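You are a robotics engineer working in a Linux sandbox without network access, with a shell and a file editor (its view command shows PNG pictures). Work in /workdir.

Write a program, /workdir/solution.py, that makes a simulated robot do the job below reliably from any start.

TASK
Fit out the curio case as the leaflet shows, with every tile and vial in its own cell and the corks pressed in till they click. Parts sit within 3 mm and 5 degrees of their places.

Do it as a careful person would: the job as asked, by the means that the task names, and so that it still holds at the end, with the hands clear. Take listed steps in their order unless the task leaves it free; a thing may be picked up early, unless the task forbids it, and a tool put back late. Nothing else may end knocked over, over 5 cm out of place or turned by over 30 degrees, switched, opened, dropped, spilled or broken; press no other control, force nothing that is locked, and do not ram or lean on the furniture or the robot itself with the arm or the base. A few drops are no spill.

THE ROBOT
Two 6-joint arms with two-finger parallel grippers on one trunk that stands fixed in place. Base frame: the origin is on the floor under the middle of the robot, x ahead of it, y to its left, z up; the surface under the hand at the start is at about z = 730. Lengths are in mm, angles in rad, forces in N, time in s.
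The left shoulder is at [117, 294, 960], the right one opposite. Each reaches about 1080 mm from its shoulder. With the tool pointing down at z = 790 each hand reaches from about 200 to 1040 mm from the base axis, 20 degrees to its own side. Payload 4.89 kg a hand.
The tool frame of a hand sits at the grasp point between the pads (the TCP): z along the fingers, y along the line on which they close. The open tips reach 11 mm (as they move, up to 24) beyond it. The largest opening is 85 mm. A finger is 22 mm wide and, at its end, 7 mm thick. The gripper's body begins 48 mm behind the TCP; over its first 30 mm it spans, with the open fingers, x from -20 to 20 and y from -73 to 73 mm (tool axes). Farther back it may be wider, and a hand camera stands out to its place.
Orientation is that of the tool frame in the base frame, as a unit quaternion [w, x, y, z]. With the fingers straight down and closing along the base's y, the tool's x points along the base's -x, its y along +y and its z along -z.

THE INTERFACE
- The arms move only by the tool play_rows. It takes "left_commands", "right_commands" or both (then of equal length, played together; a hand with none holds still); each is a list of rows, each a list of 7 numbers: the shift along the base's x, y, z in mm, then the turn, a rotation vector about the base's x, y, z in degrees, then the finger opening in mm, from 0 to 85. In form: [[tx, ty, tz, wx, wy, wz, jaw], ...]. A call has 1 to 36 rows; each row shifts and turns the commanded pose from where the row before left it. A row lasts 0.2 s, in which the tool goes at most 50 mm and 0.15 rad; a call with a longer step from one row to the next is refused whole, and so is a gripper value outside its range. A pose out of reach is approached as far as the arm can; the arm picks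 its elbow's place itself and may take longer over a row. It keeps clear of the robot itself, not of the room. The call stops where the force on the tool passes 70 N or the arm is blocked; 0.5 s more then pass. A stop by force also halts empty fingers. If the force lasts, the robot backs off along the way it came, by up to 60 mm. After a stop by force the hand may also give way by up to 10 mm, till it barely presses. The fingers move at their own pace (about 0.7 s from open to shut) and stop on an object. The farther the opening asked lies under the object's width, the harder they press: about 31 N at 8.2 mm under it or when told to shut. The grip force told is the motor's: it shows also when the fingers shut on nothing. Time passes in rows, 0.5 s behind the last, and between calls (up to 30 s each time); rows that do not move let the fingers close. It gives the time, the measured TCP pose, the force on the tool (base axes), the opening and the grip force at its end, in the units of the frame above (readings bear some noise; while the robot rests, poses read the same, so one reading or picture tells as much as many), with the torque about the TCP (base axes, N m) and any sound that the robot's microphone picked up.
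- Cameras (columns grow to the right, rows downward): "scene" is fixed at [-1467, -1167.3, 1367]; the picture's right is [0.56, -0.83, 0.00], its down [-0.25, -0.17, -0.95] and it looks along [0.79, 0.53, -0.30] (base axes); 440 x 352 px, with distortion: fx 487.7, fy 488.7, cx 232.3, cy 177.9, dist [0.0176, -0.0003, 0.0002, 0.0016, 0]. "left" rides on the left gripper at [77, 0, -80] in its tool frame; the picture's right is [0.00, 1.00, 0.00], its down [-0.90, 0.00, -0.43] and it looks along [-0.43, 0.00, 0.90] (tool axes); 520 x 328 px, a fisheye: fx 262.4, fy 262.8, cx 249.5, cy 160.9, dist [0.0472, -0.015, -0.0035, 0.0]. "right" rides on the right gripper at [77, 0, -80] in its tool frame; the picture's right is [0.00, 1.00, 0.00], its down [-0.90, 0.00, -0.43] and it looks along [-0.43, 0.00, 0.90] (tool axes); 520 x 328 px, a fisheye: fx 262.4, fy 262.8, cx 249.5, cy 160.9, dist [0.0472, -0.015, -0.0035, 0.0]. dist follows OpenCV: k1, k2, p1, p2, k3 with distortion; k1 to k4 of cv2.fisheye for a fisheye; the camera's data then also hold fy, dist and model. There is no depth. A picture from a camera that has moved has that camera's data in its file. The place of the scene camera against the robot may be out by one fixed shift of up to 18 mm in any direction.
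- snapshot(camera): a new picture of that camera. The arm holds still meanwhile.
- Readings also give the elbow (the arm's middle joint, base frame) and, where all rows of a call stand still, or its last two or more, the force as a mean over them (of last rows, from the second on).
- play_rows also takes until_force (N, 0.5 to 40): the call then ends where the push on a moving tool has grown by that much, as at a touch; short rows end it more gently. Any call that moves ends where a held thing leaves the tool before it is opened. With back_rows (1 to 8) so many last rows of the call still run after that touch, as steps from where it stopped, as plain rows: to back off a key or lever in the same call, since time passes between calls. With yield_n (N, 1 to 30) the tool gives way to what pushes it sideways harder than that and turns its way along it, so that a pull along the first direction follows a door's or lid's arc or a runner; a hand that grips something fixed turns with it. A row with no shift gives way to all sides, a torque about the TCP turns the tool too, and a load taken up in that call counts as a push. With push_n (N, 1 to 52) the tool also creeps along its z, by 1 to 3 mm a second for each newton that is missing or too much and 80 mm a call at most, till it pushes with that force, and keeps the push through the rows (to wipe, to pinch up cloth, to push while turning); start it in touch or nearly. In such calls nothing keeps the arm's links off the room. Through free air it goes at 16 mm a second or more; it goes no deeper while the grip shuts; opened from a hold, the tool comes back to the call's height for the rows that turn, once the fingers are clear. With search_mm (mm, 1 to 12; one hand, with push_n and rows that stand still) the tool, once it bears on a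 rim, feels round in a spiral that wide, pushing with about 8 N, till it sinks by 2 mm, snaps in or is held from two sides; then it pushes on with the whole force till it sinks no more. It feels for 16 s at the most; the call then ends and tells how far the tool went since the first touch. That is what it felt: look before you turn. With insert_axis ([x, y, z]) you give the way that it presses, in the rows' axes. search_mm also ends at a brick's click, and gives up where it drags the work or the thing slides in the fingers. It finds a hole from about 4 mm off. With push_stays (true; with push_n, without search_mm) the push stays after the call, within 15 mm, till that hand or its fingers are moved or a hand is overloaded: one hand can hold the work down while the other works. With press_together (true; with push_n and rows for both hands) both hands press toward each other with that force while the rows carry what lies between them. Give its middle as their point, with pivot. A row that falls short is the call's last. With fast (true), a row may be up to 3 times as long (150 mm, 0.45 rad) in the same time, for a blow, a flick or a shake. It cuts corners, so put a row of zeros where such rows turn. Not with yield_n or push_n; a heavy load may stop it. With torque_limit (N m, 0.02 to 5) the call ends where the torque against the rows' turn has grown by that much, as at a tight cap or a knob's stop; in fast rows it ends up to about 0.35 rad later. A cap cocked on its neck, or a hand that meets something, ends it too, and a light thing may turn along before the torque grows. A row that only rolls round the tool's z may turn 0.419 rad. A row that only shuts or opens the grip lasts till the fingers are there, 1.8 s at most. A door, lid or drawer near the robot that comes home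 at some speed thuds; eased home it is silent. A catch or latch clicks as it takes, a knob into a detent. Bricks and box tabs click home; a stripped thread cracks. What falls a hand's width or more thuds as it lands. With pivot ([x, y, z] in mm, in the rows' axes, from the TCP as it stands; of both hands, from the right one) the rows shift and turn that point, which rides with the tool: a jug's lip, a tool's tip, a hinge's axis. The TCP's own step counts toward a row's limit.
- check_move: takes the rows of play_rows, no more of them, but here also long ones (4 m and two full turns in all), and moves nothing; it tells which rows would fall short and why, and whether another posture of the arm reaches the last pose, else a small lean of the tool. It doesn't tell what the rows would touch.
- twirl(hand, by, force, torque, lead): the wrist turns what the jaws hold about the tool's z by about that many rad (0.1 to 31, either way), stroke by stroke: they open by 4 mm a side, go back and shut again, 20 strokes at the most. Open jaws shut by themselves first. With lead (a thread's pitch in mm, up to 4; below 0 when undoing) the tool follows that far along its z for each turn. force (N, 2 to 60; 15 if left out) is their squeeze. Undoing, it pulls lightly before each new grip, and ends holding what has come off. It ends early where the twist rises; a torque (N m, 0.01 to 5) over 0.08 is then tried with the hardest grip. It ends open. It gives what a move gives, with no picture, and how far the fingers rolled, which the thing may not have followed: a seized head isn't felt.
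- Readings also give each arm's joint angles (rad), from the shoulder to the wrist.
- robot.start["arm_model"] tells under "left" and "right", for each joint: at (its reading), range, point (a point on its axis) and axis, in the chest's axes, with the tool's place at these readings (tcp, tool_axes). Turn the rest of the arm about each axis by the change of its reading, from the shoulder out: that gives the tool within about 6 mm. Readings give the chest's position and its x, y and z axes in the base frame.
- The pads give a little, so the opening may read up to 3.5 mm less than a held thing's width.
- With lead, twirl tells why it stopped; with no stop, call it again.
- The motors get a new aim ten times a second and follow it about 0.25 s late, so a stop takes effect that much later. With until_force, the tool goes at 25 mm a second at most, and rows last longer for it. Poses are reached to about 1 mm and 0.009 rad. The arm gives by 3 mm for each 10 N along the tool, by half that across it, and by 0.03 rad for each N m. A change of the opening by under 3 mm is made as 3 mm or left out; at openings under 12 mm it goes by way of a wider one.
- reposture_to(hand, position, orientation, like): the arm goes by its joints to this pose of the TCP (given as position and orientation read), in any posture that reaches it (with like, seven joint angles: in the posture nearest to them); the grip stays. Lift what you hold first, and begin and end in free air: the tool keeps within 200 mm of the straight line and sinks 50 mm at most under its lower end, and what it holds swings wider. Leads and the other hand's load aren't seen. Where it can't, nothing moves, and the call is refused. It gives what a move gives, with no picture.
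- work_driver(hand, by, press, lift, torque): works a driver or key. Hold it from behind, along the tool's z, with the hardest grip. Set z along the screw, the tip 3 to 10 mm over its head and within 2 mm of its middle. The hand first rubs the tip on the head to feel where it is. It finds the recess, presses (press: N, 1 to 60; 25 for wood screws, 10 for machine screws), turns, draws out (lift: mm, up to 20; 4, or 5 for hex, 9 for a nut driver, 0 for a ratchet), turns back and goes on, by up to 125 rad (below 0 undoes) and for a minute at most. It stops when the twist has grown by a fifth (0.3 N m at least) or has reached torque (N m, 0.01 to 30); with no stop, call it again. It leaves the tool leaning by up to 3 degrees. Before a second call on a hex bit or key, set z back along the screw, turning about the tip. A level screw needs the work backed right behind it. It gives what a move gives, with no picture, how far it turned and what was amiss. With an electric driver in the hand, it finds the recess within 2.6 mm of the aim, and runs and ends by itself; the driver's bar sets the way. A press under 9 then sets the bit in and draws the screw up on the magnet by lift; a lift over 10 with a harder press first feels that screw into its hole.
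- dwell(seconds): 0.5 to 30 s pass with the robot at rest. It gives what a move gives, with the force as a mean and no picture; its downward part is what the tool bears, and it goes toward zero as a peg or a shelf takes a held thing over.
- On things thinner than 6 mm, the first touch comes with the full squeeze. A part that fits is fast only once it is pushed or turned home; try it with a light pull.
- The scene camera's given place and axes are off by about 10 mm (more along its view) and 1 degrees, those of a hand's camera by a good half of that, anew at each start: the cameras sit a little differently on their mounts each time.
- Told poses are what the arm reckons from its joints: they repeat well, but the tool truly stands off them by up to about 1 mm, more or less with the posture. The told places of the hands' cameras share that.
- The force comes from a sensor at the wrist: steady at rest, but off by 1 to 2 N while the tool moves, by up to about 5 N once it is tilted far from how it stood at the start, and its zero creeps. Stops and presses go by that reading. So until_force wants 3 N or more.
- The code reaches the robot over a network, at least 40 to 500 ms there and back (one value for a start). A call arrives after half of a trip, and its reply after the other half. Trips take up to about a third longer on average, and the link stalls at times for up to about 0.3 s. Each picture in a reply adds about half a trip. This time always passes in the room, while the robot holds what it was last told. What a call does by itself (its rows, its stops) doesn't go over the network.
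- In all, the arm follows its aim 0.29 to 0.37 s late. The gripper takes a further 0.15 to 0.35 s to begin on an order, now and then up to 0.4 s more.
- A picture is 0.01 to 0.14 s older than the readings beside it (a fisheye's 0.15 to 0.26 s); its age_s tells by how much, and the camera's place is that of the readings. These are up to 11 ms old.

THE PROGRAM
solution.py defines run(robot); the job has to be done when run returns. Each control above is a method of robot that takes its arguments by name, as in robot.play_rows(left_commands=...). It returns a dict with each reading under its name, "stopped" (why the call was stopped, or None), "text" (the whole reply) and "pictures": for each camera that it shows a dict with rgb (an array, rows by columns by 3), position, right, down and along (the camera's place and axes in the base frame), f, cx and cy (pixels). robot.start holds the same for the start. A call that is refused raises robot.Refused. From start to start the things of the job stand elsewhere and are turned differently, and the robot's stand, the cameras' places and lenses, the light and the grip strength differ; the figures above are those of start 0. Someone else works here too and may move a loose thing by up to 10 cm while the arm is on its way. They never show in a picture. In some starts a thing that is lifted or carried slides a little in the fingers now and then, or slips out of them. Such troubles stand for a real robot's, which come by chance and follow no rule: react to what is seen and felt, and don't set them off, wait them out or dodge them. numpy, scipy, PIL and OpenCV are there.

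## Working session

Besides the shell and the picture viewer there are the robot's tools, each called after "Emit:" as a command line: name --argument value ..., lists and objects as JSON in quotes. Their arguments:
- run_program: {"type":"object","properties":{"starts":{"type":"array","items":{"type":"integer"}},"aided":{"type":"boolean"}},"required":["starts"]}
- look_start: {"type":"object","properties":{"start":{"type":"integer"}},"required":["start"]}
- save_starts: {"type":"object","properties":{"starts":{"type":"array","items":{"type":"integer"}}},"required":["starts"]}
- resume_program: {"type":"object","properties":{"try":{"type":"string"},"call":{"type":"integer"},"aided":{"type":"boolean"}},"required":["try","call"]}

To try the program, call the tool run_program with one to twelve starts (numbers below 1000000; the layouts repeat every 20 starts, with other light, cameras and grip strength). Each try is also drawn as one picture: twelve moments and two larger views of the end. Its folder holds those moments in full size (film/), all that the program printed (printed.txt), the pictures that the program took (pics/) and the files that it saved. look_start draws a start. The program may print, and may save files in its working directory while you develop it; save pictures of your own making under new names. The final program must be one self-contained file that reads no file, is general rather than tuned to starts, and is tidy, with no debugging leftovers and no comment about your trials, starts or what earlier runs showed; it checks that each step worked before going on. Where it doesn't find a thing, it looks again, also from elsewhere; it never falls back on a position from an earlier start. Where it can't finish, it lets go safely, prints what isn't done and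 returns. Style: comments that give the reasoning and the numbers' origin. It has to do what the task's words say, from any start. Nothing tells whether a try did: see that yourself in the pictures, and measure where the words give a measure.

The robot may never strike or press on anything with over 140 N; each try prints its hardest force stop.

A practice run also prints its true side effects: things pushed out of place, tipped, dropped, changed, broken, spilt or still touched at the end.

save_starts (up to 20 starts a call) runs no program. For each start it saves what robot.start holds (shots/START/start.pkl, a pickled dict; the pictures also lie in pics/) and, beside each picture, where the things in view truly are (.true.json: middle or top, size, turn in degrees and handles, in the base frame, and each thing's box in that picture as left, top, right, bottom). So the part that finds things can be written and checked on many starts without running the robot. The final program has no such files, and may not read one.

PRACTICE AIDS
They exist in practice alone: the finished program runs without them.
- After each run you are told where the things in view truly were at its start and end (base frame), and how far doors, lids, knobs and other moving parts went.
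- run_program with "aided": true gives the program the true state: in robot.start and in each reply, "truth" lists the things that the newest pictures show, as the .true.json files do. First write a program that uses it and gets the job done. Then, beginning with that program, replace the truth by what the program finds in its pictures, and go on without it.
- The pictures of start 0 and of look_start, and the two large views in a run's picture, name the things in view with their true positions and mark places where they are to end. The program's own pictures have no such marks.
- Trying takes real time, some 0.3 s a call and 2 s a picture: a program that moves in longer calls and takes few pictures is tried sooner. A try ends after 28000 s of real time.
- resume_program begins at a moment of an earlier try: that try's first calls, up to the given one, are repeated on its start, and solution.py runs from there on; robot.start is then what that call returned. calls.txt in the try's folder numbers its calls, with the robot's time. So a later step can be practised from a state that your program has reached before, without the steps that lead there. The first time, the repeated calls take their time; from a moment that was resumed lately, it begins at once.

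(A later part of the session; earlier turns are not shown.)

```bash
cd /workdir; cat src/g_bench.py src/h_lost.py src/i_seat.py
```

```text
# ----------------------------------------------------------------------------------------------
# What stands where. Things count as boxes: the frame of the foot, two half sizes and the height.
# ----------------------------------------------------------------------------------------------
class Bench:
    def __init__(self, case, facing_):
        self.case, self.facing, self.ground = case, facing_, case[2, 3] + MAT_Z
        self.leaflet, self.parts, self.mat_tint = None, [], None
        (x, y), wall = CASE_OUT, WALL / 2
        self.fixtures = [(case @ pose(MAT_Z * UP), x, y, FLOOR_Z - MAT_Z)]
        for side in (1, -1):
            self.fixtures += [(case @ pose((side * (x - wall), 0, MAT_Z)), wall, y, -MAT_Z),
                              (case @ pose((0, side * (y - wall), MAT_Z)), x, wall, -MAT_Z)]

    def others(self, part):
        return [other for other in self.parts if other is not part and other.frame is not None]

    def boxes(self, without):
        return self.fixtures + [(part.frame, *block) for part in self.others(without) for block in part.blocks]

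    def before_leaflet(self, points, margin):
        """Which points are clear of the leaflet, an A3 sheet that leans back by 30 degrees and
        has the plan at its lower right."""
        if self.leaflet is None:
            return np.ones(np.shape(points)[:-1], bool)
        x, y, z = np.moveaxis(local(self.leaflet, points), -1, 0)
        return (y < np.maximum(z, 0) * np.tan(np.radians(30)) - margin) | (np.abs(x + 90) > 220 + margin)

    def room(self, points, without):
        """The least distance from these points to anything, below 0 if one is inside."""
        gaps = [(np.abs(local(frame, points) - height / 2 * UP) - (half_x, half_y, height / 2)).max(1).min()
                for frame, half_x, half_y, height in self.boxes(without)]
        return min(*gaps, points[:, 2].min() - self.ground, np.where(self.before_leaflet(points, 10), 99, -99).min())

    def beside(self, points, boxes):
        """For each box, how far the points lie beside it, seen from above; and the box's top."""
        return (np.array([(np.abs(local(frame, points)[..., :2]) - (half_x, half_y)).max(-1)
                          for frame, half_x, half_y, _ in boxes]),
                np.array([frame[2, 3] + height - self.ground for frame, _, _, height in boxes]))

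    def heights(self, points, boxes, reach):
        """How far above the mat the tallest box within reach of each point ends."""
        gaps, tops = self.beside(points, boxes)
        return ((gaps < reach).T * tops).T.max(0)

    def vacant(self, point, part):
        """Whether a part's middle might be at a point, and not another part that is known."""
        boxes = [(other.frame, *other.blocks[0]) for other in self.others(part)]
        return not boxes or self.beside(point, boxes)[0].min() > 4

    def span(self):
        """The least and most x and y, in the case's frame, at which parts stood: all on the mat."""
        homes = local(self.case, [part.home[:3, 3] for part in self.parts] + [self.case[:3, 3]])[:, :2]
        return homes.min(0), homes.max(0)

    def on_mat(self, points):
        (low, high), points = self.span(), local(self.case, points)[..., :2]
        return ((points > low - 15) & (points < high + 15)).all(-1)

    def grid(self):
        xs, ys = (np.arange(low, high + 3, 6.0) for low, high in zip(*self.span()))
        return carry(self.case, box_corners(xs, ys, (MAT_Z,))).reshape(len(xs), len(ys), 3)

    def open_spot(self, part):
        """A place near a part with room all round, to set it down."""
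        points = self.grid().reshape(-1, 3)
        room = self.beside(points, self.boxes(part))[0].min(0)
        return points[np.argmax(np.minimum(room, 60) - 0.03 * distance(points, part.frame[:3, 3]))]

    def route(self, part, start, end):
        """A way to carry a part that keeps over the bare mat as far as it can: what slips there
        lands flat, and on nothing else."""
        grid = self.grid()
        points, index = grid.reshape(-1, 3), np.arange(grid[..., 0].size).reshape(grid.shape[:2])
        cost = 1 + sum((self.heights(points, self.boxes(part), part.blocks[0][0] + margin) / 14) ** 2
                       for margin in (0, 8))
        pairs = np.hstack([[a.ravel(), b.ravel()] for a, b in (
            (index[1:], index[:-1]), (index[:, 1:], index[:, :-1]),
            (index[1:, 1:], index[:-1, :-1]), (index[1:, :-1], index[:-1, 1:]))])
        graph = coo_matrix((distance(*points[pairs]) * cost[pairs].mean(0), pairs), (index.size,) * 2)
        at, goal = (distance(points[:, :2], point[:2]).argmin() for point in (start, end))
        onward, way = dijkstra(graph, directed=False, indices=goal, return_predecessors=True)[1], []
        while at != goal:
            way.append(points[at])
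            at = onward[at]
        return way[2::2]


# ----------------------------------------------------------------------------------------------
# A part that has fallen may lie anyhow. Its pose is the one in which its shape best covers its
# colours, and no more than that, in pictures from several sides, while it rests on something.
# ----------------------------------------------------------------------------------------------
class Shape:
    """Points on a part's surface and just outside it, with their normals and what they should show."""

    def __init__(self, part):
        rows = []

        def add(points, normals, paint, weight):
            rows.append(np.c_[points, normals + 0 * points, np.tile((paint, weight), (len(points), 1))])

        for ring, low, high, paints in part.prisms:
            points, out = ring[:, 0], np.cross(ring[:, 1], UP)
            width = distance(points, np.roll(points, 1, 0)).mean()
            inset = min(3.0, (points * out).sum(1).min())
            for z in low + (high - low) * np.array([0.2, 0.8]):
                add(points + z * UP, out, paints[1], width * (high - low) / 2)
                add(points + z * UP + 1.7 * out, out, OUTSIDE, width)
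            for z, up, paint in ((low, -UP, paints[0]), (high, UP, paints[2])):
                if paint is not None:
                    add(points - inset * out + z * UP, up, paint, width * (points * out).sum(1).mean() / 2)
                    for slant in (0.92 * out + 0.38 * up, 0.38 * out + 0.92 * up):
                        add(points + z * UP + 1.7 * slant, slant, OUTSIDE, width)
        for side in (1, -1):
            add(part.notches + (0, side * DIVIDER_T / 2, 0), np.array([0, side, 0]), NOTCH, 1.0)
        rows = np.vstack(rows).astype(np.float32)
        self.paint, self.weight = rows[:, 6].astype(int), rows[:, 7]
        self.groups = np.float32([self.paint < OUTSIDE, self.paint == OUTSIDE, self.paint == NOTCH]).T
        self.middle = np.float32(part.centre * UP)
        self.points, self.normals = rows[:, :3] - self.middle, rows[:, 3:6]
        self.solid = np.float32(np.vstack([self.points[self.paint < OUTSIDE], part.tips - self.middle]))

    def scores(self, layers, middles, rotations):
        """Up to about 1: how well each pose explains the pictures."""
        points = self.points @ rotations.transpose(0, 2, 1) + middles[:, None]
        total = 0
        for layer in layers:
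            toward = layer.eye - middles
            toward = np.einsum("ni,nij->nj", toward / np.linalg.norm(toward, axis=1)[:, None], rotations)
            facing_ = toward @ self.normals.T
            # Surface counts by the area that it shows, the outside only along the silhouette.
            weight = self.weight * np.maximum(np.where(self.paint == OUTSIDE, 1 - np.abs(facing_) / 0.45, facing_), 0)
            means = (weight * layer.read(points, self.paint)) @ self.groups / (weight @ self.groups + 0.5)
            total = total + means @ (1.0, 0.8, 0.2)
        return total / len(layers)


class Layers:
    """A picture as maps, on the ground's plane, of how well it shows each of a part's paints."""

    def __init__(self, view, spot, half, part, mat_tint):
        top = TopView(view, pose(spot), half, half, 0.7)
        rgb = top.rgb * 100 / mat_level(view, mat_tint)
        tints, level = tint(rgb), brightness(rgb)
        # Faces turned from the light are down to a third as bright as those turned up.
        own, pale = (np.exp(-(distance(tints, share * tint(part.paint)) / (0.06 + 0.25 * np.linalg.norm(tint(part.paint)))) ** 2)
                     * np.interp(level / brightness(part.paint), (0.15, 0.3, 1.6, 2.2), (0, 1, 1, 0))
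                     for share in (1.0, 0.65))
        dark = np.interp(level, (42, 62), (1, 0)) * np.interp(distance(tints, DARK_TINT), (0.15, 0.3), (1, 0))
        maps = [own, pale, dark]
        self.any = np.max([maps[paint] for *_, paints in part.prisms for paint in paints if paint is not None], axis=0)
        unseen = np.reshape((0.35, 0.35, 0.35, -0.25, 0.0), (5, 1, 1))
        self.maps = np.float32(np.where(top.clear, maps + [-self.any, 0.5 - own], unseen))
        self.eye, self.corner, self.step = np.float32(view.eye), np.float32(top.points[0, 0]), top.step

    def read(self, points, which):
        sight = points - self.eye
        flat = (self.eye - self.corner)[:2] + sight[..., :2] * ((self.corner[2] - self.eye[2]) / sight[..., 2:])
        index = np.clip(flat / self.step + 0.5, 0, self.maps.shape[1] - 1).astype(np.int32)
        return self.maps[which, index[..., 1], index[..., 0]]


class Relief:
    """The bench round a spot as two height maps: what is surely solid, and what may bear a part."""

    def __init__(self, bench, part, spot, half):
        ticks = np.arange(-half, half, 1.0)
        points = spot + box_corners(ticks, ticks, (0,))
        sure = bench.fixtures + [(other.frame, *box) for other in bench.others(part) for box in other.cores]
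        low = bench.heights(points, sure, -1.0)
        # Beyond the parts' places the mat may have ended.
        low[(low == 0) & ~bench.on_mat(points)] = -MAT_T
        self.maps = np.float32([low, bench.heights(points, bench.boxes(part), 4.0)]).reshape(2, len(ticks), -1)
        self.corner = np.float32(points[0])

    def gaps(self, points):
        points = points - self.corner
        index = np.clip(points[..., :2] + 0.5, 0, self.maps.shape[1] - 1).astype(np.int32)
        return points[..., 2] - self.maps[:, index[..., 0], index[..., 1]]

    def faults(self, middles, arms):
        """In mm: how deep a body sinks into things, and how far it could tip before it is borne."""
        low, high = self.gaps(middles[:, None] + arms)
        ways = np.float32([heading(yaw) for yaw in range(0, 360, 60)])
        tips = np.where(arms @ ways.T > -2, high[..., None], 99).min(1).max(1)
        return np.maximum(-low.min(1) - 1, 0) + np.clip(tips - 1.5, 0, 8) / 2


def mat_level(view, mat_tint):
    """How bright the mat is in a picture; the exposure changes from one to the next."""
    rgb = view.rgb[::4, ::4][view.clear[::4, ::4] > 0]
    return np.median(brightness(rgb[np.argsort(distance(tint(rgb), mat_tint))[:len(rgb) // 8]]))


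def locate(part, views, spot, radius, bench):
    """The best pose for a part within a radius of a spot on the ground, and its score."""
    shape, random, count = Shape(part), np.random.default_rng(len(views)), 20000
    half = radius + part.blocks[0][0]
    layers = [Layers(view, spot, half + 60, part, bench.mat_tint) for view in views]
    relief = Relief(bench, part, spot, half + 20)
    # Seeds are thickest in free space where all pictures show one of the part's colours.
    places = np.float32(spot + random.uniform((-radius, -radius, -MAT_T), (radius, radius, 75), (500000, 3)))
    odds = np.prod([0.03 - layer.read(places, OUTSIDE) for layer in layers], axis=0, dtype=float)
    odds *= relief.gaps(places)[0] > 2
    middles = random.choice(places, count, p=odds / odds.sum()) + random.normal(0, part.blocks[0][1] / 2, (count, 3))
    # Most things come to rest upright or on their side.
    angles = random.uniform(0, 360, (count, 3))
    angles[:, 1] = np.choose(random.integers(0, 3, count), [0, 90, angles[:, 1] / 2]) + random.normal(0, 5, count)
    if isinstance(part, Divider):
        angles[:, 2] = random.normal(0, 7, count)
    rotations = Rotation.from_euler("ZXZ", angles, degrees=True).as_matrix()

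    def rate(middles, rotations):
        middles, rotations = np.float32(middles), np.float32(rotations)
        return shape.scores(layers, middles, rotations) \
            - 0.04 * relief.faults(middles, shape.solid @ rotations.transpose(0, 2, 1))

    def rate_all():
        return np.concatenate([rate(middles[i:i + 400], rotations[i:i + 400]) for i in range(0, len(middles), 400)])

    # The best seeds each climb by random steps, which shrink as the field is thinned out. Some
    # steps are half turns, which leave the silhouette nearly as it is.
    scores = rate_all()
    arms = np.sqrt((shape.points ** 2).mean(0).sum() - (shape.points ** 2).mean(0))
    for step, kept in zip(np.geomspace(5, 0.3, 36), np.geomspace(300, 5, 36).astype(int)):
        best = np.argsort(-scores)[:kept]
        tries = max(10, 1500 // kept)
        steps = random.normal(0, step, (kept, tries, 6)) * (random.random((kept, tries, 6)) < 0.6)
        steps[:, :4] = 0
        steps[:, 1:4, 3:] = np.diag(np.pi * arms)
        steps = steps.reshape(-1, 6)
        middles = middles[best].repeat(tries, 0) + steps[:, :3]
        rotations = rotations[best].repeat(tries, 0) @ Rotation.from_rotvec(steps[:, 3:] / arms).as_matrix()
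        scores = rate_all()
        best = scores.reshape(kept, tries).argmax(1) + np.arange(kept) * tries
        middles, rotations, scores = middles[best], rotations[best], scores[best]
    best = scores.argmax()
    return pose(middles[best], rotations[best]) @ pose(-shape.middle), scores[best]


# ----------------------------------------------------------------------------------------------
# Getting a held part into its seat. The arm's aim moves in steps of about 1 mm, more than most of
# the fits leave, so the last millimetre is found by touch. A part may have slid down in the
# fingers, so each is first lowered slowly from well above, and no depth is expected exactly.
# ----------------------------------------------------------------------------------------------
class Load:
    """A part in the hand, over its seat."""

    def __init__(self, hand, part, held, seat):
        self.hand, self.part, self.held = hand, part, held
        self.mouth = seat @ pose(part.depth * UP)      # the part's frame as it begins to go in

    def tool_for(self, x=0.0, y=0.0, z=0.0, pitch=0.0, yaw=0.0):
        return self.mouth @ nudge((x, y, z, 0, pitch, yaw)) @ np.linalg.inv(self.held)

    def offset(self, point=(0, 0, 0)):
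        """Where the part's foot, or another of its points, now is from the mouth."""
        return local(self.mouth, carry(self.hand.tool @ self.held, point))

    def lower(self, x, y, z, force):
        """Down till it touches; gives the height at which it did."""
        if not self.hand.touch(self.tool_for(x, y, z), force):
            raise Trouble("it met nothing where it was lowered")
        return self.offset()[2]


def sweep(count, width, phase=0.0):
    """To and fro, eight rows to the round: slow enough for the arm to follow."""
    return width * np.sin(np.arange(1, count + 1) * np.pi / 4 + phase)


def seat_divider(load, case):
    """One end at a time: with both at once, the first to catch would tip the divider in the grip."""
    hand, half = load.hand, load.part.half

    def ends_at(along, front, back, front_aside=0.0, back_aside=0.0):
        return load.tool_for(along, (front_aside + back_aside) / 2, (front + back) / 2,
                             *np.degrees(np.array([back - front, front_aside - back_aside]) / (2 * half)))

    # Pressed on the nearer wall that runs along it, it comes level in the fingers and tells how
    # high it sits in them.
    middle = local(load.mouth, case[:3, 3])[1]
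    wall = middle - np.copysign(CASE_OUT[1 if half == LONG_HALF else 0] - WALL / 2, middle)
    hand.go(load.tool_for(0, wall, HOVER), speed=10)
    load.held = load.held @ pose(-load.lower(0, wall, -12, 10) * UP)
    # Its front end against the wall beside the slot tells where it sits lengthwise.
    hand.go(moved(hand.aim, 10 * UP), ends_at(-13, 8, 24, 9, 9), ends_at(-13, -4, 24, 9, 9), speed=10)
    if not hand.touch(ends_at(7, -4, 24, 9, 9), 4):
        raise Trouble("its end did not meet the wall")
    load.held = load.held @ pose((half - SLOT_GRIP - load.offset((half, 0, 4))[0], 0, 0))
    # Drawn back by 1 mm, the front end has room both ways in its slot.
    hand.go(ends_at(-6, -4, 24, 9, 9), ends_at(-6, 4, 20, 9, 9), ends_at(-1, 2, 14), speed=5)
    hand.trace([ends_at(-1, z, z + 12, y, y) for y, z in zip(sweep(20, 2.2), np.linspace(0, -4, 20))], until_force=25)
    # With the front end against the back of its slot, the other end is over its own.
    along = load.offset()[0] if hand.touch(ends_at(4, -4, 8), 4) else 0.5
    hand.trace([ends_at(along, -4, z) for z in (5, 2)]
               + [ends_at(along, -4, z, 0, y) for y, z in zip(sweep(24, 3.0), np.linspace(0.5, -4, 24))], until_force=25)
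    # Small circles on the way down let the notches of crossing dividers find each other. The
    # fingertips stop 4.5 mm below the rim, short of the sockets.
    along -= 0.5
    depth = -np.clip(local(load.held, tip_length(hand.gap) * UP)[2] + 4.5, 11, 18)
    circles = zip(sweep(24, 1.0, np.pi / 2), sweep(24, 1.0), np.linspace(-9, depth, 24))
    hand.trace([load.tool_for(along, 0, -8)] + [load.tool_for(along + x, y, z) for x, y, z in circles]
               + [load.tool_for(along, 0, depth)], until_force=25)
    if load.offset()[2] > depth + 2:
        raise Trouble("it did not go into its slots")


def seat_tile(load):
    """A cell leaves 1 mm all round. Where the tile meets a wall's top, lift it and try beside."""
    above = HOVER
    for x, y in 1.2 * np.array([(0, 0), (1, 1), (-1, -1), (1, -1), (-1, 1), (1.5, 0), (-1.5, 0), (0, 1.5), (0, -1.5)]):
        load.hand.go(load.tool_for(x, y, above))
        height = load.lower(x, y, FLOOR_Z - 6, 4)
        if FLOOR_Z + 1.5 < height < -6:
            height = load.lower(x, y, FLOOR_Z - 6, 8)
        if height < -9:
            return
        above = max(height, 0) + 4
        load.hand.go(load.tool_for(x, y, above))
    raise Trouble("it did not go into its cell")


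def seat_round(load):
    """A vial or a cork. More than half in, it has found its hole; else the hand feels round."""
    depth = load.part.depth
    load.hand.go(load.tool_for(0, 0, HOVER))
    if load.lower(0, 0, -depth - 6, 4) > -depth / 2:
        load.hand.play([np.zeros(6)] * 3, push_n=10, search_mm=3, insert_axis=[0, 0, -1])
        if load.offset()[2] > -depth / 2:
            raise Trouble("it did not go into its hole")
```

```bash
cd /workdir; cat src/j_job.py
```

```text
# ----------------------------------------------------------------------------------------------
# The job
# ----------------------------------------------------------------------------------------------
class Job:
    def __init__(self, robot):
        self.hands = [Hand(robot, side) for side in ("left", "right")]
        self.hand = self.to_do = None
        self.grip = self.held = None          # how the part is held, and its frame in the tool's

    # -- getting to know the bench ---------------------------------------------------------------
    def prepare(self):
        """Find the case, read the leaflet, and list the parts in the order of its steps."""
        self.hand, case, sockets = find_case(self.hands)
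        case, views = measure_case(self.hand, case, sockets)
        bench = self.bench = Bench(case, facing(self.hand, case))
        # With the TCP this high, the fingertips are 40 mm above the tallest thing, a corked vial.
        self.clear_z = case[2, 3] + 105

        def tint_along(outline):
            return tint(np.median(np.vstack([view.colours(carry(case, outline[:, 0])) for view in views]), axis=0))

        bench.mat_tint = tint_along(rectangle(CASE_OUT[0] + 20, CASE_OUT[1] + 20, MAT_Z * UP))
        colours = np.array([tint_along(circle((RING_R + HOLE_R) / 2, (*cell, SOCKET_Z))) for cell in sockets])
        self.read_leaflet(sockets, colours)
        bench.fixtures += [(bench.case @ pose((*cell, FLOOR_Z)), SOCKET_HALF, SOCKET_HALF, SOCKET_Z - FLOOR_Z)
                           for cell in self.sockets]
        vials = sorted(zip(self.sockets, colours), key=lambda vial: -vial[0][0])
        bench.parts = (
            [Divider("a long divider", flat_pose(0, y, FLOOR_Z, 0), LONG_HALF) for y in (PITCH / 2, -PITCH / 2)]
            + [Divider("a short divider", flat_pose(x, 0, FLOOR_Z, 90), SHORT_HALF) for x in (PITCH, 0, -PITCH)]
            + [Tile(f"the tile for {cell_name(cell)}", pose((*cell, FLOOR_Z))) for cell in CELLS if cell not in self.sockets]
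            + [Vial(f"the vial for {cell_name(cell)}", pose((*cell, FLOOR_Z)), colour) for cell, colour in vials]
            + [Cork(f"the cork for {cell_name(cell)}", pose((*cell, FLOOR_Z + VIAL_H - Cork.depth))) for cell, _ in vials])
        self.to_do = list(bench.parts)
        self.tiles = [part for part in bench.parts if isinstance(part, Tile)]
        self.take_stock()

    def look_at(self, point, range_, yaw, leans):
        """A picture with the fingers wide open, from the first lean that is in reach; or None."""
        hand = self.hand
        for lean in leans:
            target = hand.looking_at(point, range_, yaw, lean)
            if self.bench.room(carry(target, hand.hull(85)), None) > 20 and hand.reaches(target):
                hand.jaw = 85.0
                hand.travel(target, self.clear_z)
                return hand.look()
        return None

    def read_leaflet(self, sockets, colours):
        """Find the plan, and turn the case's frame so that its sockets lie as the plan has them."""
        bench = self.bench
        for swing in (0, 35, -35, 70, -70, 105, -105):
            yaw = bench.facing + swing
            view = self.look_at(bench.case[:3, 3] + 250 * heading(yaw), 380, yaw, (20, 30))
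            plan = view and spot_plan(view)
            if not plan:
                continue
            view = self.look_at(plan.frame[:3, 3] + 50 * UP, 250, bearing(plan.frame[:3, 1]), (25, 35))
            self.plan = (view and spot_plan(view)) or plan
            for sign in (1, -1):
                self.sockets = [(sign * x, sign * y) for x, y in sockets]
                if self.plan.socket_match(self.sockets, colours) > 0.5:
                    bench.case, bench.leaflet = bench.case @ flat_pose(0, 0, 0, 90 - 90 * sign), self.plan.frame
                    return
        raise Trouble("the leaflet was not found")

    def survey(self, near=None):
        """Pictures of the bench all round the case, beginning with a point if one is given."""
        bench = self.bench
        points = list(carry(flat_pose(*bench.case[:2, 3], bench.ground, bench.facing), [(x, y, 0) for x, y in (
            (50, -260), (-70, -260), (-90, 0), (-70, 260), (50, 260), (0, 400), (130, 0), (0, -400), (-240, 0),
            (-10, 200), (-10, -200), (-160, 130), (-160, -130))]))
        if near is not None:
            points = [near + 40 * heading(bench.facing)] + sorted(points, key=lambda point: distance(point, near))
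        for point in points:
            view = self.look_at(point, 320, bench.facing, (-15, 0, 15, 30))
            if view:
                yield view

    def take_stock(self):
        """Find every part; the tiles first, whose knobs might else pass for other things."""
        bench, views, tiles = self.bench, [], []
        for view in self.survey():
            views.append(view)
            if self.tiles[0].frame is None and not self.sort_tiles(view, tiles):
                continue
            for view, part in product(views, bench.parts):
                if part.frame is None:
                    part.frame = self.spot(part, view)
            views.clear()
            if all(part.frame is not None for part in bench.parts):
                break
        else:
            raise Trouble(f"{next(p for p in self.tiles + bench.parts if p.frame is None).name} was not found")
        for part in bench.parts:
            part.home = part.frame
            if isinstance(part, Divider):
                bench.fixtures += [(part.home @ pose((end * (part.half - 13), 0, 0)), *CHOCKS) for end in (1, -1)]

    def sort_tiles(self, view, found):
        """Add a picture's tiles to those found. Once they match the plan's, give each its cell."""
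        tile = self.tiles[0]
        for frame in tile.sightings(view, self.bench):
            looks = tile.looks_in(view, frame)
            if looks is not None and all(distance(frame[:3, 3], other[:3, 3]) > 30 for other, _ in found):
                found.append((frame, looks))
        if len(found) < len(self.tiles):
            return False
        printed = traits([self.plan.looks(tile.seat[:2, 3]) for tile in self.tiles])
        unlike = distance(printed[:, None], traits([looks for _, looks in found]))
        rows, columns = linear_sum_assignment(unlike)
        if unlike[rows, columns].max() > 0.55:
            return False
        for tile, column in zip(self.tiles, columns):
            tile.frame, tile.looks = found[column]
        return True

    def spot(self, part, view):
        """The frame of a part that stands on the mat in this picture, or None."""
        return next((frame for frame in part.sightings(view, self.bench) if self.is_it(part, view, frame)), None)

    def is_it(self, part, view, frame):
        """Tiles share their shape: one is known by being more like itself than like the others."""
        if not isinstance(part, Tile):
            return True
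        looks = part.looks_in(view, frame)
        if looks is None:
            return False
        both = traits([looks] + [tile.looks for tile in self.tiles])
        unlike = distance(both[1:], both[0])
        return self.tiles[unlike.argmin()] is part and unlike.min() < 0.6

    def find_moved(self, part):
        for view in self.survey(part.frame[:3, 3]):
            frame = self.spot(part, view)
            if frame is not None:
                part.frame = frame
                return
        part.fallen = True
        raise Trouble("it stands nowhere on the mat")

    def find_fallen(self, part):
        bench = self.bench
        spot = np.r_[part.frame[:2, 3], bench.ground]
        views = [self.look_at(spot + 10 * UP, 230, bench.facing + yaw, leans)
                 for yaw, leans in ((0, (-25, -10, 5)), (0, (15, 25)), (90, (10, -5)), (-90, (10, -5)), (180, (10, -5)))]
        part.fallen = False
        self.find_moved(part)

    # -- handling --------------------------------------------------------------------------------
    def strain(self, tool):
        """What speaks against a pose of the tool: its lean, and fingers that point toward the arm's
        foot or, if they point down, a camera that looks that way."""
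        lean = tilt_of(-tool[:3, 2])
        askew = abs(wrap(bearing(tool[:3, 2] - 0.1 * tool[:3, 0]) - outward(self.hand, tool[:3, 3])))
        return 10 * lean + askew if lean < 63 else np.inf

    def can_work(self, tool, gap, part):
        """Whether the hand can come to a pose along its fingers, and leave it straight up."""
        way = [tool @ pose(-back * UP) for back in (0, 25, 50, 75)]
        return (self.bench.room(np.vstack([carry(step, self.hand.hull(gap)) for step in way]), part) > -0.5
                and self.hand.reaches(tool, way[-1], moved(tool, 75 * UP)))

    def choose_grip(self, part, goals):
        """The easiest grip that can take a part and bring it to one of the goals, and that goal."""
        choices = []
        for grip in part.grips():
            strain = self.strain(part.frame @ grip.tool) + 20 * grip.cost
            if np.isfinite(strain):
                # The part is turned as little as may be.
                choices += [(strain + self.strain(goal @ grip.tool) + cost
                             + 3 * abs(wrap(bearing(goal[:3, 1]) - bearing(part.frame[:3, 1]))), grip, goal)
                            for goal, cost in goals]
        can_take = {}
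        for cost, grip, goal in sorted(choices, key=lambda choice: choice[0]):
            if grip not in can_take:
                can_take[grip] = self.can_work(part.frame @ grip.tool, grip.opening, part)
            if np.isfinite(cost) and can_take[grip] and self.can_work(goal @ grip.tool, grip.widths[1] + 4, part):
                return grip, goal
        raise Trouble("there is no way to get at it")

    def sight(self, part):
        """From where the hand is, make sure of a standing part and its place, or find it anew."""
        view = self.hand.look()
        frame, share = part.fit(view, part.frame)
        if share < 0.7 * part.least_share or not self.is_it(part, view, frame):
            self.find_moved(part)
            raise Trouble("it was not where it had been seen")
        part.frame = frame
        if part.paint is None:
            part.paint = part.top_colour(view, frame) * 100 / mat_level(view, self.bench.mat_tint)

    def pick(self, part, goals):
        """Take a part so that it can be brought to one of the goals; gives that goal."""
        hand = self.hand
        grip, goal = self.choose_grip(part, goals)
        hand.jaw = grip.opening
        hand.travel(part.frame @ grip.tool @ pose(-75 * UP), self.clear_z)
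        for back in (38, 30):
            if not part.fallen:
                self.sight(part)
            hand.go(part.frame @ grip.tool @ pose(-back * UP))
        if hand.touch(part.frame @ grip.tool, 5):
            hand.go(hand.aim @ pose(-30 * UP))
            part.fallen = True
            raise Trouble("the fingers met something")
        hand.set_jaw(0)
        # The jaws bring the part into their middle, and a flat one into line with them.
        self.grip, self.held = grip, np.linalg.inv(hand.tool) @ part.frame
        self.held[1, 3] = np.linalg.inv(grip.tool)[1, 3]
        if isinstance(part, Divider):
            self.held[:3, :3] = grip.tool[:3, :3].T
        if not self.holds():
            self.release()
            part.fallen = True
            raise Trouble("the fingers did not shut on it")
        return goal

    def holds(self):
        return self.grip is not None and self.grip.widths[0] < self.hand.gap < self.grip.widths[1]

    def carry_to(self, part, frame):
        """Lift the held part 12 mm above all else, take it over that frame and lower it there.
        At 50 mm a second, what slips has too little way on it to topple when it lands."""
        hand, bench = self.hand, self.bench
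        start = hand.aim @ self.held
        above = max(box[0][2, 3] + box[3] for box in bench.boxes(part)) + 12
        lifted = [moved(end, max(0, above - carry(end, part.corners())[:, 2].min()) * UP) @ np.linalg.inv(self.held)
                  for end in (start, frame)]
        hand.go(lifted[0], speed=15)
        way = [] if isinstance(part, Divider) else bench.route(part, start[:3, 3], frame[:3, 3])
        offsets = np.linspace(lifted[0][:3, 3] - start[:3, 3], lifted[1][:3, 3] - frame[:3, 3], len(way))
        offsets[:, 2] = max(end[2, 3] for end in lifted) - bench.ground
        hand.swing_to(lifted[1], [point + offset for point, offset in zip(way, offsets)], speed=10)
        hand.go(frame @ np.linalg.inv(self.held), speed=15)

    def release(self):
        self.grip = None
        self.hand.set_jaw(self.hand.gap + 8)
        self.hand.go(self.hand.aim @ pose(-30 * UP))

    def set_down(self, part, frame):
        self.carry_to(part, moved(frame, HOVER * UP))
        self.hand.touch(moved(self.hand.aim, -(HOVER + 15) * UP), 4)
        part.frame = frame
        self.release()

    def insert(self, part, seat):
        hand, bench = self.hand, self.bench
        self.carry_to(part, seat @ pose((part.depth + HOVER) * UP))
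        for tries_left in (2, 1, 0):
            # Measured anew from here, the case is free of this posture's share of the arm's error.
            case, _ = fit_outline([hand.look()], bench.case, lambda *_: [(case_outline(self.sockets), None)],
                                  (1, 1, 0, 0, 0, 0.1), (2, 1.2))
            load = Load(hand, part, self.held, case @ np.linalg.inv(bench.case) @ seat)
            try:
                if isinstance(part, Divider):
                    return seat_divider(load, case)
                return seat_tile(load) if isinstance(part, Tile) else seat_round(load)
            except Trouble:
                # A divider finds its place in the fingers by touch; anything else is taken anew.
                if not (isinstance(part, Divider) and self.holds() and tries_left):
                    raise
                self.held = load.held
                hand.go(moved(hand.aim, (HOVER - load.offset()[2]) * UP), speed=4)

    def confirm(self, part):
        """Make sure that a part is home, and press a divider or cork there with the fingertips."""
        hand = self.hand
        if isinstance(part, (Tile, Vial)):
            return
        hand.set_jaw(0)
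        top = pose(carry(part.frame, (part.blocks[0][2] + tip_length(0)) * UP), hand.aim[:3, :3])
        hand.go(moved(top, 16 * UP))
        hand.touch(moved(top, -6 * UP), 8 if isinstance(part, Divider) else 4)
        proud = hand.at[2] - top[2, 3]
        if isinstance(part, Divider):
            if not -3 < proud < 1.5:
                raise Trouble("it does not lie level with the rim")
            return
        if not -1 < proud < 7:
            raise Trouble("it does not sit in the vial")
        for force in (30, 45):
            hand.play([np.zeros(6)] * 10, push_n=force)
            if "snap" in hand.heard:
                return
        raise Trouble("it did not click")

    def put_in(self, part):
        """One try at a part."""
        bench = self.bench
        if part.fallen:
            self.find_fallen(part)
        self.hand.heard = ""
        if not part.swing:
            part.frame = flat_pose(*part.frame[:3, 3], bench.facing)
        goals = [(bench.case @ part.seat @ flat_pose(0, 0, part.short_by, spin), 0) for spin in range(0, 360, part.period)]
        seat = self.pick(part, goals) @ pose(-part.short_by * UP)
        self.insert(part, seat)
        part.frame, part.fallen = seat, True
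        self.release()
        self.confirm(part)
        part.fallen = False

    def let_go(self, part):
        """After trouble: set a part down if it is still held, else note where it was lost."""
        hand = self.hand
        hand.play([np.zeros(6)] * 2)
        if self.holds():
            with suppress(Trouble):
                hand.go(moved(hand.aim, 25 * UP), speed=4)
                self.set_down(part, part.home if isinstance(part, Divider) else
                              pose(self.bench.open_spot(part), (hand.tool @ self.held)[:3, :3]))
        if self.holds():
            hand.touch(moved(hand.aim, -120 * UP), 4)
        if self.grip is not None:
            part.frame, part.fallen = flat_pose(*(hand.tool @ self.held)[:2, 3], self.bench.ground, 0), True
            self.release()

    def work(self):
        self.prepare()
        while self.to_do:
            part = self.to_do[0]
            for _ in range(8):
                try:
                    self.put_in(part)
                    break
                except Trouble as trouble:
                    print(f"{part.name}: {trouble}")
                    self.let_go(part)
            else:
                raise Trouble(f"{part.name} could not be put in")
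            self.to_do.pop(0)


def cell_name(cell):
    row, column = divmod(CELLS.index(cell), 4)
    return f"row {row + 1}, column {4 - column}"


def run(robot):
    job = Job(robot)
    try:
        job.work()
        print("The case is fitted out.")
    except (Trouble, robot.Refused) as trouble:
        left = "everything" if job.to_do is None else ", ".join(part.name for part in job.to_do)
        print(f"Stopped: {trouble}. Not done: {left}.")
    for hand in job.hands:
        with suppress(Trouble, robot.Refused):
            hand.rise(TABLE_Z + 200)
```

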